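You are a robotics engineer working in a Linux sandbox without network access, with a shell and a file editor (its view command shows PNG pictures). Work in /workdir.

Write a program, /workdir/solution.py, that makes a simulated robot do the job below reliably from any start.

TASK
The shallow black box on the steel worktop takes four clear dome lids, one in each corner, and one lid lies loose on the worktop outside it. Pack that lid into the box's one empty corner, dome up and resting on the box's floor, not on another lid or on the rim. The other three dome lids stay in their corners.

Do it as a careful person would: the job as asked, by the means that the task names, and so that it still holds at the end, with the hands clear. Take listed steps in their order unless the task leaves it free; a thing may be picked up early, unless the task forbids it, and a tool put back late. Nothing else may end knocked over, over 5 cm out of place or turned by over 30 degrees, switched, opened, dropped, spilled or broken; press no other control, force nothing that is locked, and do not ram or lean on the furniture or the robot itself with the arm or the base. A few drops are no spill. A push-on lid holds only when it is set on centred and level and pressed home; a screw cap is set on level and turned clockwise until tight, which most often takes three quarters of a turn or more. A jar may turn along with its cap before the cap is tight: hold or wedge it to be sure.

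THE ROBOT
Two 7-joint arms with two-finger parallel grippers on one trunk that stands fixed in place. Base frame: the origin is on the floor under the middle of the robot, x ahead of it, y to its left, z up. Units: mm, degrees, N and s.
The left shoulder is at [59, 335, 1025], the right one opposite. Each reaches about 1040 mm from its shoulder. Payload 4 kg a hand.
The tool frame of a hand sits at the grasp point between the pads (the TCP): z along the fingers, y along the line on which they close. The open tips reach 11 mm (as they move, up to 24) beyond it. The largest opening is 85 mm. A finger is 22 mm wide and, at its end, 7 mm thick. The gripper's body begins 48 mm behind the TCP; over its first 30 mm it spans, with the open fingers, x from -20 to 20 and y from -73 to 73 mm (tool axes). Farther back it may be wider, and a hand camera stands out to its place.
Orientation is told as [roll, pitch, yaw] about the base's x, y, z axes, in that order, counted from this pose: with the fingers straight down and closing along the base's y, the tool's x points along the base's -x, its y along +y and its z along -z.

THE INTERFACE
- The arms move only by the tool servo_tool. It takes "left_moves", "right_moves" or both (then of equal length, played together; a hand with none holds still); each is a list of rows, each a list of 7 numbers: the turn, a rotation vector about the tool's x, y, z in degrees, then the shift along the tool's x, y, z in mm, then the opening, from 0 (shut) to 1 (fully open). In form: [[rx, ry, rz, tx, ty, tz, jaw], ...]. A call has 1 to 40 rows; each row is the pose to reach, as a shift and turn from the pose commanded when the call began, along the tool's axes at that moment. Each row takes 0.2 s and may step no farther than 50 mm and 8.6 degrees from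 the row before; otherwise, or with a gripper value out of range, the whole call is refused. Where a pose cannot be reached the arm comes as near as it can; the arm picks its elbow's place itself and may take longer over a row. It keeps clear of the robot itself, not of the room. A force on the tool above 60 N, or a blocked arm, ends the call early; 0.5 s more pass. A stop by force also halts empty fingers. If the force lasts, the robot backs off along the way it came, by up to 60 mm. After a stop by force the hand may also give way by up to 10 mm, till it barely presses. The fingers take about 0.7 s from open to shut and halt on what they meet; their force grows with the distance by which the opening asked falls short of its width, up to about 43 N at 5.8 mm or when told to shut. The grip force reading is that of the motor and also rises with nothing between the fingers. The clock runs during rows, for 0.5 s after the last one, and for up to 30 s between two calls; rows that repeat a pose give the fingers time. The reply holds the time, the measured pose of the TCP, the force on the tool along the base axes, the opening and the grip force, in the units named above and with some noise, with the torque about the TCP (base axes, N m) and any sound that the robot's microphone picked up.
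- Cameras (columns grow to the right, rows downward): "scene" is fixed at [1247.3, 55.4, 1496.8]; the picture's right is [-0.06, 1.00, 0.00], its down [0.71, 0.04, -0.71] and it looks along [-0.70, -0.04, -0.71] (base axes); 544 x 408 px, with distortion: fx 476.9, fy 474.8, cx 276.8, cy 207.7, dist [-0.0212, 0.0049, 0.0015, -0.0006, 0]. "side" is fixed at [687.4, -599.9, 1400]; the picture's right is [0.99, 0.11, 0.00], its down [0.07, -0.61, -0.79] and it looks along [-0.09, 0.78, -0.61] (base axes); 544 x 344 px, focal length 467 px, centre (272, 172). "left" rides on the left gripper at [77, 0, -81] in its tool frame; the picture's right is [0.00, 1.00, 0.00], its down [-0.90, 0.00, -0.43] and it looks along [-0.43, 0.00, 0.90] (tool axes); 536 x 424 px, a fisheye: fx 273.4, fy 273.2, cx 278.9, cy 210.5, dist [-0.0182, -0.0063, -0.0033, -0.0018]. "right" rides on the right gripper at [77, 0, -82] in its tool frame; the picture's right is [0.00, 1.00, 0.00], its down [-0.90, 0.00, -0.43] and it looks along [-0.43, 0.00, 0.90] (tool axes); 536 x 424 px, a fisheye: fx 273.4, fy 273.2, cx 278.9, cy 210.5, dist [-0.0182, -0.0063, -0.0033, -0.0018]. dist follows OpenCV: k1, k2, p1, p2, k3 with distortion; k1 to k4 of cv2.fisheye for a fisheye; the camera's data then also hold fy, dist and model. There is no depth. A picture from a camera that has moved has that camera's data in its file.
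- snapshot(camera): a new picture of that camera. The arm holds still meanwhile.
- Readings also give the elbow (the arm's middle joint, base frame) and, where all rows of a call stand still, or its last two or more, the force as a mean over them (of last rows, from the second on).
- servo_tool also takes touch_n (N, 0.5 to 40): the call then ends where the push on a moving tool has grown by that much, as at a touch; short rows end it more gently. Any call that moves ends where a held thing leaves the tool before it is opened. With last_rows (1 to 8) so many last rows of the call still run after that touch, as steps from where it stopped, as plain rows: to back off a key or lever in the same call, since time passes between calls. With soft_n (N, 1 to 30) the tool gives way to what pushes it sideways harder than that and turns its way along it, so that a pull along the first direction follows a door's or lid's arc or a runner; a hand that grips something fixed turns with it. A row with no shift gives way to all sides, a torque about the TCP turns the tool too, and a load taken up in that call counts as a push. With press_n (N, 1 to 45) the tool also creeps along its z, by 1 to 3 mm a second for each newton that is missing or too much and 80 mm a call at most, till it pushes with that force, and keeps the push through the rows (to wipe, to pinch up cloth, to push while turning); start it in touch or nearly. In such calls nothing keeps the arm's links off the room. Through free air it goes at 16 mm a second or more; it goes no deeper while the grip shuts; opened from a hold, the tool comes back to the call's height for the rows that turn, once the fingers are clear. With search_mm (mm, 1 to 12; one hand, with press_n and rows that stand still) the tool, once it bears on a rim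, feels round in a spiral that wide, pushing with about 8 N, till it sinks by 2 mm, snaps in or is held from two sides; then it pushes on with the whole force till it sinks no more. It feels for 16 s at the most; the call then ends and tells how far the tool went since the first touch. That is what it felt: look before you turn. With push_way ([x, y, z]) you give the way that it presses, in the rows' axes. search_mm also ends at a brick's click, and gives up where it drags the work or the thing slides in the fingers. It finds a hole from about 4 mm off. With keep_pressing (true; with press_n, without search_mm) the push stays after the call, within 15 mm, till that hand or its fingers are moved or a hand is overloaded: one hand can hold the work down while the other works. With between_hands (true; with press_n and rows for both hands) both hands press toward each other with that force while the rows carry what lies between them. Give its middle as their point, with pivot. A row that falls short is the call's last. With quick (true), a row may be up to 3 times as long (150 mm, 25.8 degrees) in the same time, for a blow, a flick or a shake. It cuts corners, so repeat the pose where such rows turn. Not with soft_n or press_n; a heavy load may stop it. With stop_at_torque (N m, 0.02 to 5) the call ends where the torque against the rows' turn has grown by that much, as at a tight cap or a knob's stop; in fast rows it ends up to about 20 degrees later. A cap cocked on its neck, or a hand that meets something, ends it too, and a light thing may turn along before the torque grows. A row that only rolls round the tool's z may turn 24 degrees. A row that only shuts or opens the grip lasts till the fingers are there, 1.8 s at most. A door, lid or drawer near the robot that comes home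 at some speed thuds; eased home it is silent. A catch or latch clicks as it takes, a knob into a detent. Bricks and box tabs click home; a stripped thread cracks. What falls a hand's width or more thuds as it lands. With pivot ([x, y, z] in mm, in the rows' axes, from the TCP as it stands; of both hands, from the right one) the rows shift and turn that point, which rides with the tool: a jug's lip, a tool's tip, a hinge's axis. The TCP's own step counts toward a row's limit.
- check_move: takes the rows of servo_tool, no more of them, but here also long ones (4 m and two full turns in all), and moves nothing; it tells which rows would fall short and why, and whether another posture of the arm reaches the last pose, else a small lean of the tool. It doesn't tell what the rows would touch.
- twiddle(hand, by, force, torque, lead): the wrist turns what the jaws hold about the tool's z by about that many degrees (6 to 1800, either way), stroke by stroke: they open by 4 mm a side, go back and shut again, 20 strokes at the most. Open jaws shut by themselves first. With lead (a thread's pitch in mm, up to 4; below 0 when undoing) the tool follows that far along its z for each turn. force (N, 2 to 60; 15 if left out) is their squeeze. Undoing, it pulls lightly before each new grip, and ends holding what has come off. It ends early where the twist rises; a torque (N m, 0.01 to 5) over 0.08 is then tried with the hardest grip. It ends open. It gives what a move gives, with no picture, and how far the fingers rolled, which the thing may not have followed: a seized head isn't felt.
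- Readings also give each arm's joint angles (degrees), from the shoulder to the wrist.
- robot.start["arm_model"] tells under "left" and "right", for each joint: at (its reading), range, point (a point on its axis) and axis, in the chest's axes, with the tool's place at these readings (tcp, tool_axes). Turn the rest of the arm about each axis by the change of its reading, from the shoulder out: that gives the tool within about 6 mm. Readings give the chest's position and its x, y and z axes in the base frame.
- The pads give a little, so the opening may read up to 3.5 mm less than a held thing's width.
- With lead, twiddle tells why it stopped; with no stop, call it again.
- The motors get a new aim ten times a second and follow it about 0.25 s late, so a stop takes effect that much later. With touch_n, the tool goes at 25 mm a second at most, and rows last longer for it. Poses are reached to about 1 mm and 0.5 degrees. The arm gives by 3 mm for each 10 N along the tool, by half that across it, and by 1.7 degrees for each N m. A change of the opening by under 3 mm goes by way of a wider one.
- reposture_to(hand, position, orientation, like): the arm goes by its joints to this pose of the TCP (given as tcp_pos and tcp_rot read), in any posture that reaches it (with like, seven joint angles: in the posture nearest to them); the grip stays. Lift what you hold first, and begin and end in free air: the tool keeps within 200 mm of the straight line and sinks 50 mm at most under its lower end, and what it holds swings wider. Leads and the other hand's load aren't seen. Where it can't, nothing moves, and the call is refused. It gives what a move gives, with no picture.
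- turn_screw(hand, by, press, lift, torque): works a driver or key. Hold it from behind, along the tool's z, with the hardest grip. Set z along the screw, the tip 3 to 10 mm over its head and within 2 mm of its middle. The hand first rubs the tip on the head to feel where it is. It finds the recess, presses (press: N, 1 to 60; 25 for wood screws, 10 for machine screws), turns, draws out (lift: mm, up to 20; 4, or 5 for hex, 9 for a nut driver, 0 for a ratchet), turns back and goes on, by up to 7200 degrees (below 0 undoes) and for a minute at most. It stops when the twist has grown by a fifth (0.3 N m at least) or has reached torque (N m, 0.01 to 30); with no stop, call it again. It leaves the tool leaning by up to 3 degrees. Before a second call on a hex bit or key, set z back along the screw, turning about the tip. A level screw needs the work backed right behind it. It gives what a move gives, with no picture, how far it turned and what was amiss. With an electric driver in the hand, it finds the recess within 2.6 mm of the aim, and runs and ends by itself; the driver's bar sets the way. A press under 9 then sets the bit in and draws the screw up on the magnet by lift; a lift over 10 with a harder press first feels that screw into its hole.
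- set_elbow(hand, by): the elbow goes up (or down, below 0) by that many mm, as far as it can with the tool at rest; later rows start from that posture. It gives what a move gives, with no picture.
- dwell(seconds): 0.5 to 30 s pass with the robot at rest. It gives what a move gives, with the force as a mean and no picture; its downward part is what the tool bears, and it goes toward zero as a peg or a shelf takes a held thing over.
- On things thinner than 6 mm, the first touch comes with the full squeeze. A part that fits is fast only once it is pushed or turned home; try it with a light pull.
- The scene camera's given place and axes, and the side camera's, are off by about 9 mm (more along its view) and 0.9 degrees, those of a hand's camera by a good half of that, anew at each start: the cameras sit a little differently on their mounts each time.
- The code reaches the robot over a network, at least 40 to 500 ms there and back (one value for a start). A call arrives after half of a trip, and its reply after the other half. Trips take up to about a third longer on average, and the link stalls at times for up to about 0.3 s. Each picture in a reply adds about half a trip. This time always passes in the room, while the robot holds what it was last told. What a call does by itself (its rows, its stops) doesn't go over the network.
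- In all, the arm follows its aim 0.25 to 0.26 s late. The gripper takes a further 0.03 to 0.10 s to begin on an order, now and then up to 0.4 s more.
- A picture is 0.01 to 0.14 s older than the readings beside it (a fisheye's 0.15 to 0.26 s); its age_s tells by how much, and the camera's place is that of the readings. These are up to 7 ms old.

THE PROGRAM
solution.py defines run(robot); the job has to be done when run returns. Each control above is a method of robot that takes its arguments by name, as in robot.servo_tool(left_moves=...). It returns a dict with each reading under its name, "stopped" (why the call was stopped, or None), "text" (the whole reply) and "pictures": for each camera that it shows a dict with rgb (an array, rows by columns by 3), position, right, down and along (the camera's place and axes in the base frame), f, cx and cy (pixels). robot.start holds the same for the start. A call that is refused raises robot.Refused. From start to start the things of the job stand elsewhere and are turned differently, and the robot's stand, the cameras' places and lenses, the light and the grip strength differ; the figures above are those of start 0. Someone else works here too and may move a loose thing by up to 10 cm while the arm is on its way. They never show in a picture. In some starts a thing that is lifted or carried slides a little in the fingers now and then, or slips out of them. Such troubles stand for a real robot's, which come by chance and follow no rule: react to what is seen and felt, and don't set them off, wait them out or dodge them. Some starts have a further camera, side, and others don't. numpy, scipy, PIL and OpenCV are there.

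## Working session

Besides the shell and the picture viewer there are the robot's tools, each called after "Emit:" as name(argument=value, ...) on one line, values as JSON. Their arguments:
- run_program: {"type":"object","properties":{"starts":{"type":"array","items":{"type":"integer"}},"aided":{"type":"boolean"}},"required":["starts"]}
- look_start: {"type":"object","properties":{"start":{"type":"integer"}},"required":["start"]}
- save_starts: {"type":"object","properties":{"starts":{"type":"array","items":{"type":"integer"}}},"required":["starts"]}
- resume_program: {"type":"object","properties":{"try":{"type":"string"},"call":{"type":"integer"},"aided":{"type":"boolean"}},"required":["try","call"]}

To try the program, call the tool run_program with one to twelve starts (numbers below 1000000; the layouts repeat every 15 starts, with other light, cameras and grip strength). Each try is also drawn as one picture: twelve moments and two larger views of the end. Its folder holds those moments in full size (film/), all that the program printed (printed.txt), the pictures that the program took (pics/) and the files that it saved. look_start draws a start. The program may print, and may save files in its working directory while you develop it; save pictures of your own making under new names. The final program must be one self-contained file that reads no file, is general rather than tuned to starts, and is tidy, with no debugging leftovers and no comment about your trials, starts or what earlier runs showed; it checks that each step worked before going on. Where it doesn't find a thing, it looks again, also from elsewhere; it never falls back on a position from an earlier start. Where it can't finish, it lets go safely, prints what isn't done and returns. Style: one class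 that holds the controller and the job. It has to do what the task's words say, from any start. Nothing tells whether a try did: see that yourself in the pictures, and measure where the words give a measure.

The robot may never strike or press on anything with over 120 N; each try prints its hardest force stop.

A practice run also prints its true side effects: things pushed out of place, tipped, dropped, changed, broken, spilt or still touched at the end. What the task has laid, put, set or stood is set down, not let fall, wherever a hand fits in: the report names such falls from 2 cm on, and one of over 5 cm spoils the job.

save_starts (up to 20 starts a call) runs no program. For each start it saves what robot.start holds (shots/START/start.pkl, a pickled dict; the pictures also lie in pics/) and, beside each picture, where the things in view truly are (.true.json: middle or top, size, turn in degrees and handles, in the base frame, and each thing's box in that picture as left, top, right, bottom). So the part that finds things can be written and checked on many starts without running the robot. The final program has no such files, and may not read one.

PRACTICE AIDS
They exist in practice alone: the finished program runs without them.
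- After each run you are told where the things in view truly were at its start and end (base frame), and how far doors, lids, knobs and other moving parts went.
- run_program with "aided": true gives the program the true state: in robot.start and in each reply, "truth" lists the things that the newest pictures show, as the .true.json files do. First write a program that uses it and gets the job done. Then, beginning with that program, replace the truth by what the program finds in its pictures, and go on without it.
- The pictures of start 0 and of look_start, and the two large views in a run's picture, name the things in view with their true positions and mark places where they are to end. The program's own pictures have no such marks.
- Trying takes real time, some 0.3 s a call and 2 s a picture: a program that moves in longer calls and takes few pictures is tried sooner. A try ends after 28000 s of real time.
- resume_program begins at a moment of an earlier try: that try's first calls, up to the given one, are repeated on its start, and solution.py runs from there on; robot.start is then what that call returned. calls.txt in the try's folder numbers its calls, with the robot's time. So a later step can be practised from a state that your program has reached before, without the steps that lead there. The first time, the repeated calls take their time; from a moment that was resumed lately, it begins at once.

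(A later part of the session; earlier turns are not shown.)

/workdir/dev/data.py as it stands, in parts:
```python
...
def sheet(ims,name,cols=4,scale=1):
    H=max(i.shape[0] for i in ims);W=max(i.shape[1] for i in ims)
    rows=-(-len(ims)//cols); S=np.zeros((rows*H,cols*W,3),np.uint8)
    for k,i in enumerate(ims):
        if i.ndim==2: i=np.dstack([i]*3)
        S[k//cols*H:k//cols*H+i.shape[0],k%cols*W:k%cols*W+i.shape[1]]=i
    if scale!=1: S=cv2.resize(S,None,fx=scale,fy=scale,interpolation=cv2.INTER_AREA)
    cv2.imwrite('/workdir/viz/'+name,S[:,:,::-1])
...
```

Emit:
run_program(starts=[0,3,4,5,7,8,1,2,11,13,14], aided=true)

```text
start 0: the program ran to its end; ended at 264 s after 115 calls; force stops 0; side effects: none; picture: runs/020_start0/film.png
truly, at the start (base frame, mm): dome lid middle [820.0, -122.0, 822.0], turned -117.0 degrees; lid caddy middle [802.0, 164.0, 818.0], turned 2.0 degrees; dome lid middle [745.0, 212.0, 825.0], turned 2.0 degrees; dome lid middle [855.0, 216.0, 825.0], turned 2.0 degrees; dome lid middle [859.0, 116.0, 825.0], turned 2.0 degrees
truly, at the end (base frame, mm): dome lid middle [749.0, 115.0, 825.0], turned -35.0 degrees; lid caddy middle [802.0, 164.0, 818.0], turned 2.0 degrees; dome lid middle [745.0, 212.0, 825.0], turned 2.0 degrees; coffee cup middle [761.0, -637.0, 834.0], turned -178.0 degrees
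truly, parts that move: kettle switch turns from 0 (shut) to 14 (open) degrees: 0 at the start, 0 to 0 on the way, 0 at the end; kettle lid turns from 0 (shut) to 82 (open) degrees: -0 at the start, -0 to -0 on the way, -0 at the end
Setback: the lid slid in the fingers
staged 25 at [ -55. -130.   42.] corner [-55. -50.] -> [ -39. -136.   41.] 34
Setback: staged
Setback: the lid slid in the fingers
Done: four lids stand in the box.

start 3: the program ran to its end; ended at 144 s after 69 calls; force stops 0; side effects: none; picture: runs/020_start3/film.png
truly, at the start (base frame, mm): dome lid middle [766.0, -25.0, 822.0], turned -31.0 degrees; lid caddy middle [808.0, 373.0, 818.0], turned 120.0 degrees; dome lid middle [737.0, 395.0, 825.0], turned 120.0 degrees; dome lid middle [793.0, 300.0, 825.0], turned 120.0 degrees; dome lid middle [824.0, 446.0, 825.0], turned 120.0 degrees; coffee cup middle [811.0, -537.0, 834.0], turned -178.0 degrees
truly, at the end (base frame, mm): dome lid middle [878.0, 352.0, 825.0], turned -16.0 degrees; lid caddy middle [807.0, 374.0, 818.0], turned 120.0 degrees; dome lid middle [736.0, 396.0, 825.0], turned 120.0 degrees; dome lid middle [792.0, 301.0, 825.0], turned 120.0 degrees; dome lid middle [823.0, 446.0, 825.0], turned 120.0 degrees; coffee cup middle [811.0, -537.0, 834.0], turned -178.0 degrees
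truly, parts that move: kettle switch turns from 0 (shut) to 14 (open) degrees: 0 at the start, 0 to 0 on the way, 0 at the end; kettle lid turns from 0 (shut) to 82 (open) degrees: -0 at the start, -0 to -0 on the way, -0 at the end
Setback: the lid slid in the fingers
Done: four lids stand in the box.

start 4: the program ran to its end; ended at 511 s after 259 calls; force stops 0; side effects: none; picture: runs/020_start4/film.png
truly, at the start (base frame, mm): dome lid middle [777.0, -207.0, 822.0], turned 65.0 degrees; lid caddy middle [792.0, 77.0, 818.0], turned 7.0 degrees; dome lid middle [732.0, 120.0, 825.0], turned 6.0 degrees
truly, at the end (base frame, mm): dome lid middle [740.0, 18.0, 825.0], turned -110.0 degrees; lid caddy middle [793.0, 77.0, 818.0], turned 7.0 degrees; dome lid middle [730.0, 128.0, 825.0], turned 4.0 degrees
truly, parts that move: kettle switch turns from 0 (shut) to 14 (open) degrees: 0 at the start, 0 to 0 on the way, 0 at the end; kettle lid turns from 0 (shut) to 82 (open) degrees: -0 at the start, -0 to -0 on the way, -0 at the end
staged -8 at [-51. -97.  43.] corner [-55. -50.] -> [-62. -17.  25.] 180
Setback: staged
Setback: the lid does not go down into the corner
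Setback: the lid does not go down into the corner
Setback: the lid does not go down into the corner
Setback: the lid does not go down into the corner
Setback: the lid does not go down into the corner
Setback: the lid does not go down into the corner
Setback: the lid does not go down into the corner
Setback: the lid does not go down into the corner
Setback: the lid does not go down into the corner
Setback: the lid does not go down into the corner
Setback: the lid does not go down into the corner
Setback: the lid does not go down into the corner
Setback: the lid does not go down into the corner
Setback: the lid does not go down into the corner
Setback: the lid does not go down into the corner
Not done: the lid is not packed into its corner.

start 5: the program ran to its end; ended at 224 s after 94 calls; force stops 0; side effects: none; picture: runs/020_start5/film.png
truly, at the start (base frame, mm): dome lid middle [853.0, -204.0, 822.0], turned 100.0 degrees; lid caddy middle [901.0, 291.0, 818.0], turned -11.0 degrees; dome lid middle [857.0, 351.0, 825.0], turned -11.0 degrees
truly, at the end (base frame, mm): dome lid middle [842.0, 254.0, 825.0], turned 80.0 degrees; lid caddy middle [901.0, 289.0, 818.0], turned -11.0 degrees; dome lid middle [857.0, 349.0, 825.0], turned -11.0 degrees; coffee cup middle [861.0, -537.0, 834.0], turned -178.0 degrees
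truly, parts that move: kettle switch turns from 0 (shut) to 14 (open) degrees: 0 at the start, 0 to 0 on the way, 0 at the end; kettle lid turns from 0 (shut) to 82 (open) degrees: -0 at the start, -0 to -0 on the way, -0 at the end
Setback: the lid slipped out of the fingers
staged -20 at [52. 84. 43.] corner [55. 50.] -> [57. 72. 43.] 31
Setback: staged
Setback: the lid slipped out of the fingers
Done: four lids stand in the box.

start 7: the program ran to its end; ended at 133 s after 51 calls; force stops 0; side effects: none; picture: runs/020_start7/film.png
truly, at the start (base frame, mm): dome lid middle [797.0, -180.0, 822.0], turned -99.0 degrees; lid caddy middle [866.0, 116.0, 818.0], turned 95.0 degrees; dome lid middle [811.0, 166.0, 825.0], turned 95.0 degrees; dome lid middle [821.0, 57.0, 825.0], turned 95.0 degrees
truly, at the end (base frame, mm): dome lid middle [908.0, 55.0, 825.0], turned -128.0 degrees; lid caddy middle [866.0, 114.0, 818.0], turned 95.0 degrees; dome lid middle [812.0, 165.0, 825.0], turned 95.0 degrees
truly, parts that move: kettle switch turns from 0 (shut) to 14 (open) degrees: 0 at the start, 0 to 0 on the way, 0 at the end; kettle lid turns from 0 (shut) to 82 (open) degrees: -0 at the start, -0 to -0 on the way, -0 at the end
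staged -32 at [-83. -40.  43.] corner [-55. -50.] -> [-77. -29.  42.] 28
Setback: staged
Setback: the lid slipped out of the fingers
Done: four lids stand in the box.

start 8: the program ran to its end; ended at 972 s after 401 calls; force stops 0; side effects: dome lid was pushed out of place; picture: runs/020_start8/film.png
truly, at the start (base frame, mm): dome lid middle [801.0, -279.0, 822.0], turned 141.0 degrees; lid caddy middle [823.0, -28.0, 818.0], turned 7.0 degrees; coffee cup middle [811.0, -587.0, 834.0], turned -178.0 degrees
truly, at the end (base frame, mm): dome lid middle [774.0, -260.0, 822.0], turned -173.0 degrees; lid caddy middle [823.0, -28.0, 818.0], turned 7.0 degrees; coffee cup middle [811.0, -587.0, 834.0], turned -178.0 degrees
truly, parts that move: kettle switch turns from 0 (shut) to 14 (open) degrees: 0 at the start, 0 to 0 on the way, 0 at the end; kettle lid turns from 0 (shut) to 82 (open) degrees: -0 at the start, -0 to -0 on the way, -0 at the end; right bar fridge door turns from 0 (shut) to 105 (open) degrees: 0 at the start, 0 to 0 on the way, 0 at the end
staged 2 at [ -57. -107.   43.] corner [-55. -50.] -> [ -77. -225.   22.] 180
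Setback: staged
Setback: the loose lid was not found
Setback: the loose lid was not found
Setback: the loose lid was not found
Setback: the loose lid was not found
Setback: the loose lid was not found
Setback: the loose lid was not found
Setback: the loose lid was not found
Setback: the loose lid was not found
Setback: the loose lid was not found
Setback: the loose lid was not found
Setback: the loose lid was not found
Setback: the loose lid was not found
Setback: the loose lid was not found
Setback: the loose lid was not found
Not done: the lid is not packed into its corner.

start 1: the program ran to its end; ended at 1001 s after 398 calls; force stops 0; side effects: none; picture: runs/020_start1/film.png
truly, at the start (base frame, mm): dome lid middle [808.0, -329.0, 822.0], turned -158.0 degrees; lid caddy middle [852.0, 292.0, 818.0], turned -102.0 degrees; dome lid middle [792.0, 249.0, 825.0], turned -102.0 degrees
truly, at the end (base frame, mm): dome lid middle [838.0, 111.0, 822.0], turned 166.0 degrees; lid caddy middle [852.0, 292.0, 818.0], turned -102.0 degrees; dome lid middle [792.0, 249.0, 825.0], turned -102.0 degrees; coffee cup middle [811.0, -587.0, 834.0], turned -178.0 degrees
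truly, parts that move: kettle switch turns from 0 (shut) to 14 (open) degrees: 0 at the start, 0 to 0 on the way, 0 at the end; kettle lid turns from 0 (shut) to 82 (open) degrees: -0 at the start, -0 to -0 on the way, -0 at the end
staged 15 at [-129.  -13.   44.] corner [55. 50.] -> [-192.  -50.   30.] 121
Setback: staged
Setback: the loose lid was not found
Setback: the loose lid was not found
Setback: the loose lid was not found
Setback: the loose lid was not found
Setback: the loose lid was not found
Setback: the loose lid was not found
Setback: the loose lid was not found
Setback: the loose lid was not found
Setback: the loose lid was not found
Setback: the loose lid was not found
Setback: the loose lid was not found
Setback: the loose lid was not found
Setback: the loose lid was not found
Setback: the loose lid was not found
Not done: the lid is not packed into its corner.

start 2: the program ran to its end; ended at 1004 s after 423 calls; force stops 0; side effects: dome lid was dropped, not set down; picture: runs/020_start2/film.png
truly, at the start (base frame, mm): dome lid middle [803.0, -130.0, 822.0], turned -83.0 degrees; lid caddy middle [773.0, 253.0, 818.0], turned -176.0 degrees; dome lid middle [715.0, 299.0, 825.0], turned -176.0 degrees; dome lid middle [722.0, 199.0, 825.0], turned -176.0 degrees; dome lid middle [831.0, 207.0, 825.0], turned -176.0 degrees; coffee cup middle [761.0, -587.0, 834.0], turned -178.0 degrees
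truly, at the end (base frame, mm): dome lid middle [753.0, 24.0, 822.0], turned 84.0 degrees; lid caddy middle [773.0, 260.0, 818.0], turned -176.0 degrees; dome lid middle [714.0, 306.0, 825.0], turned -176.0 degrees; dome lid middle [721.0, 206.0, 825.0], turned -176.0 degrees; coffee cup middle [761.0, -587.0, 834.0], turned -178.0 degrees; dome lid middle [831.0, 214.0, 825.0], turned -176.0 degrees
truly, parts that move: kettle switch turns from 0 (shut) to 14 (open) degrees: 0 at the start, 0 to 0 on the way, 0 at the end; kettle lid turns from 0 (shut) to 82 (open) degrees: -0 at the start, -0 to -0 on the way, -0 at the end
Setback: the lid slipped out of the fingers
Setback: the lid slipped out of the fingers
Setback: the lid slid in the fingers
Setback: the lid slipped out of the fingers
Setback: the loose lid was not found
Setback: the loose lid was not found
Setback: the loose lid was not found
Setback: the loose lid was not found
Setback: the loose lid was not found
Setback: the loose lid was not found
Setback: the loose lid was not found
Setback: the loose lid was not found
Setback: the loose lid was not found
Setback: the loose lid was not found
Setback: the loose lid was not found
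Setback: the loose lid was not found
Not done: the lid is not packed into its corner.

start 11: the program ran to its end; ended at 1029 s after 376 calls; force stops 0; side effects: none; picture: runs/020_start11/film.png
truly, at the start (base frame, mm): dome lid middle [777.0, -5.0, 822.0], turned 40.0 degrees; lid caddy middle [837.0, 239.0, 818.0], turned -172.0 degrees; dome lid middle [776.0, 281.0, 825.0], turned -172.0 degrees
truly, at the end (base frame, mm): dome lid middle [816.0, 195.0, 843.0], turned 2.0 degrees; lid caddy middle [837.0, 239.0, 818.0], turned -172.0 degrees; dome lid middle [776.0, 281.0, 825.0], turned -172.0 degrees; dome lid middle [790.0, 182.0, 825.0], turned -172.0 degrees; coffee cup middle [811.0, -587.0, 834.0], turned -178.0 degrees
truly, parts that move: kettle switch turns from 0 (shut) to 14 (open) degrees: 0 at the start, 0 to 0 on the way, 0 at the end; kettle lid turns from 0 (shut) to 82 (open) degrees: -0 at the start, -0 to -0 on the way, -0 at the end
staged -35 at [-14. -70.  52.] corner [55. 50.] -> [-28. -40.  43.] 31
Setback: staged
Setback: the loose lid was not found
Setback: the loose lid was not found
Setback: the loose lid was not found
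Setback: the loose lid was not found
Setback: the lid is no longer under the hand
Setback: the loose lid was not found
Setback: the loose lid was not found
Setback: the loose lid was not found
Setback: the loose lid was not found
Setback: the loose lid was not found
Setback: the loose lid was not found
Setback: the loose lid was not found
Setback: the loose lid was not found
Setback: the loose lid was not found
Setback: the loose lid was not found
Not done: the lid is not packed into its corner.

start 13: the program ran to its end; ended at 174 s after 84 calls; force stops 0; side effects: none; picture: runs/020_start13/film.png
truly, at the start (base frame, mm): dome lid middle [812.0, -91.0, 822.0], turned -71.0 degrees; lid caddy middle [830.0, 290.0, 818.0], turned -159.0 degrees; dome lid middle [761.0, 316.0, 825.0], turned -159.0 degrees; dome lid middle [797.0, 223.0, 825.0], turned -159.0 degrees
truly, at the end (base frame, mm): dome lid middle [869.0, 355.0, 825.0], turned -90.0 degrees; lid caddy middle [830.0, 290.0, 818.0], turned -159.0 degrees; dome lid middle [761.0, 316.0, 825.0], turned -159.0 degrees; dome lid middle [797.0, 223.0, 825.0], turned -159.0 degrees
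truly, parts that move: kettle switch turns from 0 (shut) to 14 (open) degrees: 0 at the start, 0 to 0 on the way, 0 at the end; kettle lid turns from 0 (shut) to 82 (open) degrees: -0 at the start, -0 to -0 on the way, -0 at the end
Setback: the lid slid in the fingers
staged -58 at [ -9. -47.  53.] corner [55. 50.] -> [-19. -47.  43.] 33
Setback: staged
Done: four lids stand in the box.

start 14: the program ran to its end; ended at 1264 s after 473 calls; force stops 0; side effects: none; picture: runs/020_start14/film.png
truly, at the start (base frame, mm): dome lid middle [785.0, -311.0, 822.0], turned 65.0 degrees; lid caddy middle [871.0, 220.0, 818.0], turned -96.0 degrees
truly, at the end (base frame, mm): dome lid middle [828.0, 265.0, 825.0], turned -34.0 degrees; lid caddy middle [871.0, 220.0, 818.0], turned -96.0 degrees; coffee cup middle [811.0, -587.0, 834.0], turned -178.0 degrees
truly, parts that move: kettle switch turns from 0 (shut) to 14 (open) degrees: 0 at the start, 0 to 0 on the way, 0 at the end; kettle lid turns from 0 (shut) to 82 (open) degrees: -0 at the start, -0 to -0 on the way, -0 at the end
staged -80 at [-34.   0.  51.] corner [55. 50.] -> [13. -6. 33.] 121
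Setback: staged
Setback: the loose lid was not found
Setback: the loose lid was not found
Setback: the loose lid was not found
Setback: the loose lid was not found
Setback: the loose lid was not found
Setback: the lid does not go down into the corner
Setback: the lid slipped out of the fingers
Setback: the loose lid was not found
Setback: the loose lid was not found
Setback: the loose lid was not found
Setback: the loose lid was not found
Setback: the loose lid was not found
Setback: the loose lid was not found
Setback: the loose lid was not found
Not done: the lid is not packed into its corner.
```

```bash
cd /workdir; sed -n '/^plan_way/,$p' runs/020_start2/trace.txt | head -130 | cut -c1-215 | grep -v "^view_box\|^hover\|^plan_grip" | awk '/SETBACK the (loose)/{exit} {print}'; echo; sed -n '/^plan_way/,$p' runs/020_start3/trace.txt | cut -c1-215 | head -30
```

```text
plan_way [array([  14.8, -169.4,    3. ]), array([0., 0., 3.]), array([54.9, 48.5,  3. ])]
  #23 t60.4 left 4 [804.9, -130.4, 844.0] [0.1, 35.9, 150.1] op 78.4 22.6 F [0.6, -0.9, 0.4]  
  #24 t64.2 left 16 [801.9, 86.5, 847.3] [-0.3, 36.4, -145.2] op 78.4 23.0 F [-0.7, -1.0, -0.1]  
  #25 snap left pic9 [([800.0, 85.0, 842.0], 1, 820.0)]
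follow_box [773.9 254.1   4.1]
  #26 t66.2 left 4 [802.6, 86.2, 868.5] [-0.2, 36.4, -145.2] op 78.4 22.8 F [0.0, -1.0, 0.4]  
  #27 t67.5 left 4 [795.8, 125.8, 870.1] [0.0, 35.6, -139.7] op 78.4 22.6 F [-1.0, -0.3, 0.6]  
  #28 t68.9 left 3 [795.8, 125.6, 879.9] [0.0, 35.6, -139.7] op 62.4 0.1 F [0.2, 0.2, -0.7] stopped in row 3 (left hand): the held thing left the tool; the commanded pose is now the measured one 
work_round SETBACK the lid slipped out of the fingers
  #29 t70.1 left 2 [795.8, 125.6, 879.9] [0.0, 35.6, -139.7] op 85.1 0.1 F [-0.1, -0.2, 0.2]  
  #30 t71.7 left 5 [795.2, 125.6, 925.4] [0.1, 35.6, -139.7] op 85.1 0.0 F [-0.4, 0.0, -0.1]  
  #31 t74.6 left 12 [697.4, 262.0, 1019.7] [0.0, 32.1, 173.5] op 85.1 0.0 F [0.0, 0.7, -0.8]  
  #32 snap left pic10 [([779.0, 106.0, 839.0], 29, 792.0)]
  #33 t78.3 left 8 [723.9, 95.4, 969.1] [0.0, 31.7, 163.8] op 85.1 0.0 F [-1.0, 0.2, 0.1]  
  #34 snap left pic11 [([779.0, 106.0, 839.0], 29, 792.0)]
  #35 t80.4 left 5 [749.3, 184.9, 972.1] [0.1, 32.2, 163.9] op 85.1 0.0 F [0.5, -0.4, -0.2]  
  #36 snap left pic12 [([779.0, 106.0, 839.0], 29, 792.0)]
confirm_lid (array([777.7, 115.5, 822.6]), array([  3., -41.,  91.]))
  #37 t96.1 left 13 [779.3, 111.9, 911.7] [0.1, 29.9, 110.2] op 85.1 0.1 F [-0.9, 0.8, -1.4]  
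  #38 snap left pic13 [([779.0, 106.0, 839.0], 29, 792.0)]
  #39 t98.4 left 5 [777.9, 112.2, 887.2] [0.0, 29.9, 110.2] op 85.1 0.1 F [-0.3, -0.3, -0.1]  
  #40 snap left pic14 [([779.0, 106.0, 839.0], 29, 792.0)]
  #41 t102.0 left 12 [778.4, 111.9, 849.3] [0.1, 29.9, 109.7] op 85.1 0.1 F [-0.3, -0.1, 0.4]  
  #42 t103.2 left 2 [778.4, 111.9, 849.4] [0.1, 29.9, 109.7] op 76.1 23.1 F [0.8, -0.9, 0.6]  
pick_up namespace(hand='left', lean=30, height=11, spot=array([780.7,  74.9, 800. ]), worth=np.float64(0.6462074537902859), heading=-70, offset=array([-16.5,   0. ,  21.4]), width=76.1, droop=np.float64(18.099780616
  #43 t104.3 left 3 [779.4, 111.5, 857.8] [0.0, 29.9, 109.7] op 76.1 22.5 F [0.0, -0.4, 0.0]  
  #44 t105.7 left 4 [780.9, 71.1, 856.1] [0.1, 29.9, 109.7] op 62.2 0.0 F [0.8, 0.4, 0.1]  
work_round SETBACK the lid slipped out of the fingers
  #45 t107.0 left 2 [780.9, 71.4, 856.2] [-0.2, 30.3, 109.6] op 85.1 0.1 F [-0.1, 0.3, 0.4]  
  #46 t109.0 left 7 [780.8, 70.8, 925.8] [-0.2, 30.3, 109.6] op 85.1 0.0 F [-0.1, -0.2, -0.8]  
  #47 t112.6 left 15 [697.6, 262.1, 1020.0] [0.1, 31.9, 173.7] op 85.1 0.0 F [0.2, 0.2, -0.3]  
  #48 snap left pic15 [([773.0, 93.0, 822.0], 0, 800.0)]
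  #49 t116.7 left 10 [707.6, 52.3, 970.1] [-0.2, 31.7, 160.2] op 85.1 0.1 F [0.7, -0.4, -0.4]  
  #50 snap left pic16 [([773.0, 93.0, 822.0], 0, 800.0)]
  #51 t118.7 left 5 [741.3, 137.1, 969.2] [-0.2, 32.2, 159.8] op 85.1 0.1 F [0.3, -0.5, 0.0]  
  #52 snap left pic17 [([773.0, 93.0, 822.0], 0, 800.0)]
confirm_lid (array([774.3,  92.7, 800. ]), array([  0.,   0., 100.]))
  #53 t131.4 left 13 [774.3, 90.1, 890.2] [0.0, 30.2, 105.0] op 85.1 0.1 F [-0.6, -0.4, -0.2]  
  #54 snap left pic18 [([752.0, 30.0, 822.0], 0, 800.0)]
  #55 t135.5 left 12 [755.2, 26.2, 890.2] [0.2, 29.9, 155.0] op 85.1 0.0 F [-0.4, 0.0, 0.3]  
  #56 snap left pic19 [([752.0, 30.0, 822.0], 0, 800.0)]
  #57 t137.8 left 3 [755.0, 28.8, 889.9] [-0.3, 30.0, 155.1] op 85.1 0.1 F [0.6, -0.5, 0.6]  
  #58 snap left pic20 [([752.0, 30.0, 822.0], 0, 800.0)]
  #59 t140.4 left 5 [755.6, 29.0, 865.1] [0.2, 29.8, 154.9] op 85.1 0.1 F [0.4, -0.6, 0.5]  
  #60 snap left pic21 [([752.0, 30.0, 822.0], 0, 800.0)]
  #61 t144.1 left 12 [754.8, 28.1, 825.6] [0.2, 29.9, 154.9] op 85.1 0.0 F [0.6, -0.1, -0.7]  
  #62 t145.4 left 2 [754.8, 28.0, 825.6] [-0.4, 30.0, 155.1] op 80.7 22.7 F [-0.5, 0.9, 0.2]  
pick_up namespace(hand='left', lean=30, height=11, spot=None, worth=np.float64(-0.6347526759900524), heading=-25, offset=array([-16.2,  -0. ,  20.2]), width=80.7, droop=np.float64(0.0))
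plan_way [array([ -14.8, -169.4,    3. ]), array([0., 0., 3.]), array([54.9, 48.5,  3. ])]
  #63 t147.0 left 4 [754.2, 28.1, 843.9] [-0.3, 30.1, 155.0] op 80.7 22.3 F [-0.2, -0.8, -0.4]  
  #64 t148.9 left 6 [775.5, 81.4, 843.5] [0.1, 30.1, 135.1] op 80.7 23.1 F [0.4, -0.1, -0.2]  
  #65 snap left pic22 [([773.0, 83.0, 840.0], 1, 818.0)]
follow_box [774.4 253.1   4.1]
  #66 t151.1 left 5 [774.9, 81.3, 869.1] [0.1, 30.1, 135.0] op 80.7 22.6 F [-0.3, -1.2, -0.3]  
  #67 t152.2 left 3 [776.2, 114.8, 867.8] [0.1, 30.1, 135.1] op 80.7 22.8 F [-0.3, 0.6, 0.6]  
  #68 t153.4 left 3 [777.2, 114.4, 879.1] [0.1, 30.1, 135.1] op 80.7 22.3 F [0.3, -0.3, -0.1]  
  #69 t154.6 left 3 [774.7, 148.2, 881.3] [0.1, 30.4, 135.0] op 64.9 4.4 F [-0.9, -1.8, 2.9]  
work_round SETBACK the lid slid in the fingers
plan_way [array([  -9.6, -101.9,   37.6]), array([0., 0., 3.]), array([54.9, 48.5,  3. ])]
  #70 t156.2 left 5 [775.9, 148.8, 903.4] [0.1, 30.1, 135.1] op 64.4 4.3 F [0.0, -0.5, -0.4]  
work_round SETBACK the lid slipped out of the fingers
  #71 t157.3 left 2 [775.5, 148.6, 903.3] [0.1, 30.1, 135.1] op 85.0 0.1 F [0.4, 0.6, 0.4]  
  #72 t158.5 left 3 [775.0, 148.4, 925.6] [0.1, 30.1, 135.1] op 85.0 0.1 F [-0.7, -0.2, -0.1]  
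  #73 t161.0 left 10 [698.5, 261.5, 1019.9] [0.0, 32.0, 173.1] op 85.0 0.2 F [-0.1, -0.1, -0.2]  
  #74 snap left pic23 [([753.0, 24.0, 822.0], 180, 800.0), ([714.0, 306.0, 825.0], 0, 803.0), ([721.0, 206.0, 825.0], 0, 803.0), ([831.0, 214.0, 825.0], 0, 803.0)]
  #75 t164.6 left 7 [705.2, 123.5, 970.8] [-0.4, 31.7, 165.9] op 85.0 0.1 F [0.1, 0.1, 0.6]  
  #76 snap left pic24 [([753.0, 24.0, 822.0], 180, 800.0)]
  #77 t166.7 left 5 [726.5, 209.9, 969.9] [0.0, 32.2, 165.5] op 85.0 0.2 F [-0.9, 0.7, -0.1]  
  #78 snap left pic25 [([753.0, 24.0, 822.0], 180, 800.0)]
confirm_lid (None, array([  0.,   0., 100.]))
  #79 t173.6 left 10 [690.6, 231.1, 1079.1] [0.3, 40.0, 179.8] op 85.0 0.0 F [-0.9, 0.9, 0.1]  
  #79 t173.6 right 10 [689.0, -230.6, 1080.7] [0.2, 40.0, -179.8] op 85.2 0.1 F [0.3, -1.1, -0.4]  
  #80 snap left pic26 [([753.0, 24.0, 822.0], 180, 800.0)]
  #81 snap right pic27 [([753.0, 24.0, 822.0], 180, 800.0)]
  #82 t181.3 left 6 [740.4, 139.2, 1000.8] [-0.3, 40.1, 179.9] op 85.0 0.1 F [0.7, 0.3, 0.4]  
  #82 t181.3 right 6 [741.0, -135.8, 1001.4] [0.2, 40.0, -179.8] op 85.2 0.1 F [1.2, 0.4, -0.1]  
  #83 snap left pic28 [([753.0, 24.0, 822.0], 180, 800.0)]
  #84 snap right pic29 [([753.0, 24.0, 822.0], 180, 800.0)]
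  #85 t189.8 left 12 [718.9, 421.9, 1017.4] [0.2, 39.9, -179.8] op 85.0 0.0 F [0.4, -0.2, -0.5]  
  #85 t189.8 right 12 [720.6, -423.7, 1015.6] [-0.2, 39.8, 179.9] op 85.2 0.0 F [-0.4, 0.4, 0.3]  
  #86 snap left pic30 [([753.0, 24.0, 822.0], 180, 800.0)]
  #87 snap right pic31 [([753.0, 24.0, 822.0], 180, 800.0)]
  #88 t197.6 left 9 [520.6, 399.1, 1080.0] [-0.1, 30.1, 179.7] op 85.0 0.0 F [-0.3, -1.3, 0.5]  
  #89 t199.9 right 9 [710.8, -613.8, 969.9] [-0.4, 32.0, 160.1] op 85.2 0.0 F [-0.3, 0.1, 0.0]  
  #90 snap right pic32 [([753.0, 24.0, 822.0], 180, 800.0)]
  #91 t202.1 right 5 [743.0, -528.2, 970.2] [0.2, 31.9, 160.8] op 85.2 0.0 F [0.1, 0.6, -1.1]  
  #92 snap right pic33 [([753.0, 24.0, 822.0], 180, 800.0)]
confirm_lid (None, array([  0.,   0., 100.]))
  #93 t209.7 left 12 [640.7, 319.1, 1131.3] [0.0, 39.8, -179.8] op 85.0 0.1 F [-0.4, 0.4, -0.2]  
  #93 t209.7 right 12 [637.8, -319.2, 1129.6] [0.5, 40.2, -179.9] op 85.2 0.1 F [-0.2, -0.4, 0.3]  
  #94 snap left pic34 [([753.0, 24.0, 822.0], 180, 800.0)]
  #95 snap right pic35 [([753.0, 24.0, 822.0], 180, 800.0)]
  #96 t217.3 right 7 [522.1, -402.2, 1079.4] [-0.4, 29.9, -180.0] op 85.2 0.1 F [0.5, 0.6, 0.3]  
  #97 t220.8 left 15 [686.6, -5.6, 970.5] [-0.2, 32.2, 155.0] op 85.0 0.0 F [-0.1, 0.3, -0.4]  
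  #98 snap left pic36 [([753.0, 24.0, 822.0], 180, 800.0)]
  #99 t222.9 left 5 [725.2, 78.4, 970.2] [0.3, 32.1, 155.3] op 85.0 0.1 F [0.2, -0.4, -0.2]  
  #100 snap left pic37 [([753.0, 24.0, 822.0], 180, 800.0)]
confirm_lid (None, array([  0.,   0., 100.]))
  #101 t230.0 left 7 [709.6, 220.8, 969.5] [-0.3, 32.2, 173.7] op 85.0 0.1 F [0.3, 0.5, -0.5]  
  #102 snap left pic38 [([753.0, 24.0, 822.0], 180, 800.0)]
  #103 t232.2 left 5 [719.5, 310.5, 970.2] [0.1, 31.9, 174.0] op 85.0 0.1 F [0.4, -0.5, 0.0]  
  #104 snap left pic39 [([753.0, 24.0, 822.0], 180, 800.0)]
confirm_lid (None, array([  0.,   0., 100.]))

plan_way [array([-180.6,   -2.6,    3. ]), array([-54.7, -48.5,   3. ])]
  #24 t63.2 left 4 [831.1, 27.6, 844.8] [0.0, 30.3, 160.1] op 77.1 38.7 F [-0.1, -1.0, 0.4]  
  #25 t66.3 left 12 [906.5, 217.4, 842.4] [-0.1, 29.8, 169.7] op 77.1 38.8 F [-0.2, -0.8, -0.2]  
  #26 snap left pic10 [([903.0, 217.0, 838.0], 1, 815.0)]
follow_box [809.3 372.5 120.4]
  #27 t68.8 left 5 [907.7, 217.8, 871.8] [-0.1, 29.9, 169.7] op 77.1 38.8 F [-0.1, 0.0, 0.4]  
  #28 t70.0 left 3 [906.2, 216.6, 869.8] [-0.1, 29.9, 169.7] op 77.1 38.6 F [0.4, -0.2, -0.1]  
  #29 t71.2 left 3 [901.6, 246.2, 869.6] [0.3, 29.9, 170.5] op 71.9 31.9 F [-0.9, 0.6, -0.7]  
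work_round SETBACK the lid slid in the fingers
  #30 t72.4 left 3 [901.5, 246.9, 877.7] [0.3, 29.8, 170.5] op 71.9 31.7 F [-0.3, 0.3, 0.5]  
  #31 t73.7 left 3 [919.2, 215.9, 878.1] [0.3, 29.9, 170.4] op 71.9 31.8 F [0.5, 0.3, 0.7]  
  #32 t76.2 left 9 [919.5, 215.1, 848.3] [0.2, 29.8, 170.4] op 71.9 31.8 F [0.3, 0.1, 0.4]  
  #33 t79.0 left 12 [919.4, 215.6, 838.6] [0.2, 29.9, 170.5] op 71.6 31.8 F [-0.8, 0.3, 0.8] stopped in row 11 (left hand): the force on the tool changed by as much as was asked; the commanded pose now l 
lower_onto (np.True_, array([915.3, 216.2, 799. ]))
  #34 t80.4 left 2 [919.2, 215.3, 838.1] [0.2, 29.9, 170.0] op 77.3 0.1 F [-0.3, -0.1, -0.1]  
  #35 t82.3 left 6 [918.6, 215.8, 890.0] [0.2, 29.9, 170.0] op 77.3 0.2 F [-0.5, 0.1, -1.2]  
  #36 t83.5 left 2 [918.5, 215.6, 890.0] [0.2, 29.9, 170.0] op 85.2 0.0 F [0.3, 1.0, 0.1]  
work_round False
  #37 t85.1 left 5 [918.4, 215.7, 924.8] [0.2, 29.9, 170.0] op 85.2 0.0 F [0.4, 0.4, -1.0]  
  #38 t88.0 left 11 [730.4, 367.3, 1019.5] [0.3, 32.3, -176.8] op 85.2 0.0 F [0.3, 0.6, -0.5]  
  #39 snap left pic11 [([919.0, 212.0, 822.0], 0, 800.0), ([736.0, 396.0, 825.0], 0, 803.0), ([792.0, 301.0, 825.0], 0, 803.0), ([823.0, 446.0, 825.0], 0, 803.0)]
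view_box_from_above (True, array([808.7, 373.1, 120.4]), {0: array([56. , 50.4,  3. ]), 1: array([-56.2,  50.2,   3. ]), 3: array([ 55.6, -51. ,   3. ])})
  #40 t92.4 left 10 [851.9, 180.5, 968.5] [-0.3, 31.7, 172.2] op 85.2 0.1 F [-0.6, 0.0, 0.1]  
  #41 snap left pic12 [([919.0, 212.0, 822.0], 0, 800.0)]
  #42 t94.7 left 5 [862.7, 268.9, 971.9] [0.4, 32.1, 172.5] op 85.2 0.0 F [-0.1, 0.1, 0.2]  
  #43 snap left pic13 [([919.0, 212.0, 822.0], 0, 800.0)]
confirm_lid (array([920.7, 210.9, 800. ]), array([  0.,   0., 100.]))
plan_grip namespace(hand='left', lean=36, height=11, spot=None, worth=np.float64(-0.40569403621642297))
  #44 t104.9 left 8 [924.1, 210.7, 889.8] [-0.3, 36.0, 154.7] op 85.2 0.1 F [0.1, -0.6, -0.3]  
  #45 snap left pic14 [([919.0, 212.0, 822.0], 0, 800.0)]
```

```bash
cd /workdir; for s in 11 7 5 0 13; do echo == $s; sed -n '/SETBACK staged/,$p' runs/020_start$s/trace.txt | awk '/work_round (True|False)|SETBACK the loose/{print; n++; if(n>=1) exit} {print}' | grep -v "^view_box" | cut -c1-200 | grep -v "op 85.* 0\.[0-2] F" | head -32; done
cd dev; python3 - <<'E'
from data import *
ims=[]
for s in (11,7,5,4):
    L=pickle.load(open(f'/workdir/runs/020_start{s}/log.pkl','rb'))
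    k=[i for i,e in enumerate(L) if any(t['name']=='dome lid' and t['tilt']>20 for t in e.get('truth',[]))][0]
    for e in L[k:k+3]: ims.append(e['pictures'][e['cam']]['rgb'])
sheet(ims,'a.png',cols=3)
E
```

```text
== 11
work_round SETBACK staged
  #35 snap left pic10 [([816.0, 195.0, 843.0], 31, 794.0), ([900.0, 198.0, 825.0], 0, 803.0)]
  #37 snap left pic11 [([816.0, 195.0, 843.0], 31, 794.0)]
  #39 snap left pic12 [([816.0, 195.0, 843.0], 31, 794.0)]
confirm_lid (None, array([  0.,   0., 100.]))
  #41 snap left pic13 [([816.0, 195.0, 843.0], 31, 794.0)]
  #42 snap right pic14 [([816.0, 195.0, 843.0], 31, 794.0)]
  #44 snap left pic15 [([816.0, 195.0, 843.0], 31, 794.0)]
  #45 snap right pic16 [([816.0, 195.0, 843.0], 31, 794.0)]
  #47 snap left pic17 [([816.0, 195.0, 843.0], 31, 794.0)]
  #48 snap right pic18 [([816.0, 195.0, 843.0], 31, 794.0)]
  #50 snap left pic19 [([816.0, 195.0, 843.0], 31, 794.0)]
  #51 snap right pic20 [([816.0, 195.0, 843.0], 31, 794.0)]
  #54 snap left pic21 [([816.0, 195.0, 843.0], 31, 794.0)]
  #56 snap left pic22 [([816.0, 195.0, 843.0], 31, 794.0)]
confirm_lid (None, array([  0.,   0., 100.]))
work_round SETBACK the loose lid was not found
== 7
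work_round SETBACK staged
  #34 snap left pic10 [([901.0, 42.0, 842.0], 28, 795.0)]
  #36 snap left pic11 [([901.0, 42.0, 842.0], 28, 795.0)]
  #38 snap left pic12 [([901.0, 42.0, 842.0], 28, 795.0)]
confirm_lid (array([902. ,  32.7, 822.9]), array([-4., 51., 86.]))
plan_grip namespace(hand='left', lean=48, height=23, spot=None, worth=np.float64(-4.885109146116819))
  #40 snap left pic13 [([901.0, 42.0, 842.0], 28, 795.0)]
hover_over_lid [901.9  32.9 822.9]
  #42 snap left pic14 [([901.0, 42.0, 842.0], 28, 795.0)]
  #44 t117.5 left 2 [901.2, 34.5, 865.1] [0.2, 48.6, 130.2] op 64.8 12.8 F [0.2, 1.0, 3.4]  
pick_up namespace(hand='left', lean=48, height=23, spot=None, worth=np.float64(-4.885109146116819), heading=-50, offset=array([-30.6,   0. ,  29. ]), width=64.8, droop=np.float64(22.91919433349741))
plan_way [array([-85. , -29.4,  22.9]), array([-55.4, -48.5,   3. ])]
  #45 t119.5 left 4 [900.9, 33.1, 881.6] [0.1, 48.5, 130.1] op 64.1 9.3 F [-0.4, -0.4, 1.0]  
work_round SETBACK the lid slipped out of the fingers
  #49 snap left pic15 [([908.0, 55.0, 825.0], 0, 803.0), ([812.0, 165.0, 825.0], 0, 803.0), ([819.0, 55.0, 825.0], 0, 803.0), ([911.0, 174.0, 825.0], 0, 803.0)]
work_round True
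== 5
work_round SETBACK staged
  #72 snap left pic22 [([831.0, 232.0, 843.0], 31, 794.0)]
  #74 snap left pic23 [([831.0, 232.0, 843.0], 31, 794.0)]
  #76 snap left pic24 [([831.0, 232.0, 843.0], 31, 794.0)]
confirm_lid (array([828.8, 221.9, 824.8]), array([10., 50., 86.]))
plan_grip namespace(hand='left', lean=33, height=23, spot=None, worth=np.float64(-3.6369167198232537))
  #78 snap left pic25 [([831.0, 232.0, 843.0], 31, 794.0)]
hover_over_lid [828.3 221.6 824.8]
  #80 snap left pic26 [([831.0, 232.0, 843.0], 31, 794.0)]
  #82 t202.7 left 2 [831.9, 226.9, 866.9] [0.3, 33.0, -134.6] op 66.5 14.3 F [-0.2, 1.3, 4.3]  
pick_up namespace(hand='left', lean=33, height=23, spot=None, worth=np.float64(-3.6369167198232537), heading=45, offset=array([-28.1,   0. ,  32. ]), width=66.5, droop=np.float64(22.91919433349741))
plan_way [array([57.9, 82.1, 24.8]), array([54.8, 48.4,  3. ])]
  #83 t204.3 left 4 [831.4, 225.0, 882.1] [0.0, 32.8, -135.0] op 65.2 9.1 F [0.0, 0.2, -0.1]  
  #84 t205.7 left 3 [831.8, 225.2, 885.0] [0.5, 33.0, -134.7] op 65.2 8.4 F [0.6, -0.3, 0.3]  
  #85 t207.7 left 6 [841.4, 258.5, 885.5] [-0.3, 33.3, -154.9] op 65.2 8.9 F [0.1, -0.1, -0.4]  
  #86 snap left pic27 [([846.0, 264.0, 859.0], 28, 812.0), ([856.0, 349.0, 825.0], 0, 803.0), ([945.0, 229.0, 825.0], 0, 803.0), ([964.0, 327.0, 825.0], 0, 803.0)]
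follow_box [900.3 288.9 168.6]
look_into_corner (array([-24.1,   0. ,  34.6]), array([52.8, 42. , 43.3]), array([54.8, 48.4,  3. ]))
  #87 t210.3 left 3 [838.9, 252.2, 885.1] [-0.4, 33.3, -154.9] op 65.2 8.7 F [-0.3, 0.6, 0.2]  
  #88 t212.7 left 10 [839.2, 252.2, 865.5] [-0.5, 33.2, -154.9] op 63.9 5.4 F [-0.7, 0.2, 1.3] stopped in row 8 (left hand): the force on the tool changed by as much as was asked; the commanded pose n
lower_onto SETBACK the lid slipped out of the fingers
work_round SETBACK the lid slipped out of the fingers
  #92 snap left pic28 [([842.0, 254.0, 825.0], 0, 803.0), ([857.0, 349.0, 825.0], 0, 803.0)]
work_round True
== 0
work_round SETBACK staged
  #58 snap left pic17 [([768.0, 27.0, 841.0], 34, 790.0)]
  #60 snap left pic18 [([768.0, 27.0, 841.0], 34, 790.0)]
  #62 snap left pic19 [([768.0, 27.0, 841.0], 34, 790.0)]
confirm_lid (array([766.9,  39.5, 830.5]), array([  2., -51.,  86.]))
plan_grip namespace(hand='left', lean=30, height=11, spot=array([768.8, -16. , 800. ]), worth=np.float64(0.6106966367025244))
  #64 snap left pic20 [([768.0, 27.0, 841.0], 34, 790.0)]
  #66 snap left pic21 [([768.0, 27.0, 841.0], 34, 790.0)]
hover_over_lid [768.5  39.3 830.5]
  #68 snap left pic22 [([768.0, 27.0, 841.0], 34, 790.0)]
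  #70 t169.4 left 2 [769.2, 36.1, 856.3] [0.3, 30.0, 100.1] op 75.3 42.6 F [0.2, -0.2, -0.3]  
pick_up namespace(hand='left', lean=30, height=11, spot=array([768.8, -16. , 800. ]), worth=np.float64(0.6106966367025244), heading=-80, offset=array([-15.9,   0. ,  20.6]), width=75.3, droop=np.float
  #71 t170.7 left 3 [769.8, 36.4, 865.7] [0.3, 29.9, 100.1] op 75.3 43.0 F [0.4, -0.8, 0.4]  
  #72 t172.1 left 4 [770.5, -20.6, 863.8] [0.0, 30.3, 99.9] op 74.8 42.8 F [0.1, 0.0, -1.2]  
  #73 t174.5 left 9 [769.8, -19.8, 835.0] [0.0, 30.5, 99.9] op 73.9 42.6 F [0.5, 0.8, 3.1]  
  #74 t176.4 left 13 [769.7, -19.9, 833.1] [0.2, 30.3, 100.0] op 73.9 43.0 F [0.3, -0.2, 1.5] stopped in row 6 (left hand): the force on the tool changed by as much as was asked; the commanded pose no
lower_onto (np.True_, array([769. , -16.6, 807.3]))
  #75 t177.6 left 2 [770.7, -20.0, 833.3] [0.2, 30.0, 100.1] op 79.7 0.0 F [0.4, 0.6, 0.3]  
  #76 t179.7 left 6 [769.8, -20.0, 890.0] [0.2, 30.0, 100.1] op 79.7 0.0 F [0.4, -0.2, -0.1]  
work_round False
== 13
work_round SETBACK staged
  #58 snap left pic17 [([829.0, 240.0, 843.0], 33, 794.0), ([900.0, 264.0, 825.0], 0, 803.0)]
  #60 snap left pic18 [([829.0, 240.0, 843.0], 33, 794.0)]
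  #62 snap left pic19 [([829.0, 240.0, 843.0], 33, 794.0)]
confirm_lid (array([819.6, 235.6, 824.4]), array([48., 19., 86.]))
plan_grip namespace(hand='left', lean=30, height=11, spot=None, worth=np.float64(-0.1636903882082168))
  #64 snap left pic20 [([829.0, 240.0, 843.0], 33, 794.0)]
hover_over_lid [818.2 235.2 824.4]
  #66 snap left pic21 [([829.0, 240.0, 843.0], 33, 794.0)]
  #68 t146.2 left 2 [822.4, 236.5, 851.7] [0.0, 30.0, -154.9] op 76.5 22.9 F [-0.8, -0.1, -0.3]  
pick_up namespace(hand='left', lean=30, height=11, spot=None, worth=np.float64(-0.1636903882082168), heading=25, offset=array([-17.5,  -0. ,  21.4]), width=76.5, droop=np.float64(22.919194333497416))
plan_way [array([-31.6, -47.5,  24.4]), array([54.9, 48.4,  3. ])]
  #69 t148.5 left 8 [823.1, 237.5, 903.1] [0.0, 30.1, -154.9] op 76.5 22.9 F [0.2, 0.3, 0.4]  
  #70 t151.5 left 12 [833.3, 263.3, 903.5] [0.3, 30.2, 155.0] op 76.5 23.1 F [-0.4, -0.2, -0.4]  
  #71 t152.7 left 3 [845.0, 292.2, 902.6] [0.1, 30.1, 154.9] op 76.5 22.7 F [0.0, -0.1, 0.7]  
  #72 t153.9 left 3 [856.7, 323.3, 902.8] [-0.1, 29.9, 155.0] op 76.5 22.3 F [0.1, 0.6, 0.5]  
  #73 t155.3 left 4 [866.9, 353.6, 871.2] [-0.1, 30.0, 155.0] op 76.5 23.1 F [-0.4, 0.7, 1.2]  
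  #74 snap left pic22 [([874.0, 351.0, 863.0], 33, 813.0)]
follow_box [830.1 289.7  21.5]
look_into_corner (array([-17.5,  -0. ,  21.4]), array([54.6, 49.2, 43.9]), array([54.9, 48.4,  3. ]))
  #75 t158.9 left 10 [867.2, 354.5, 838.1] [-0.1, 30.0, 155.0] op 76.5 22.7 F [-0.3, 0.1, 0.6]  
  #76 t161.6 left 12 [867.7, 354.3, 830.3] [-0.2, 30.0, 154.9] op 76.0 22.4 F [0.3, -0.4, 1.4] stopped in row 10 (left hand): the force on the tool changed by as much as was asked; the commanded pose 
lower_onto (np.True_, array([863.7, 356.2, 803. ]))
  #77 t162.8 left 2 [867.2, 354.5, 829.9] [-0.1, 30.0, 155.0] op 82.0 0.0 F [-0.1, -0.5, 1.0]  
  #78 t164.8 left 7 [867.5, 354.9, 890.3] [-0.2, 30.0, 154.9] op 82.0 0.0 F [0.0, 0.4, -0.3]  
  #79 t166.3 left 2 [867.5, 354.7, 890.2] [-0.1, 30.0, 154.9] op 84.6 0.0 F [-0.4, -0.7, 0.2]  
work_round False
```

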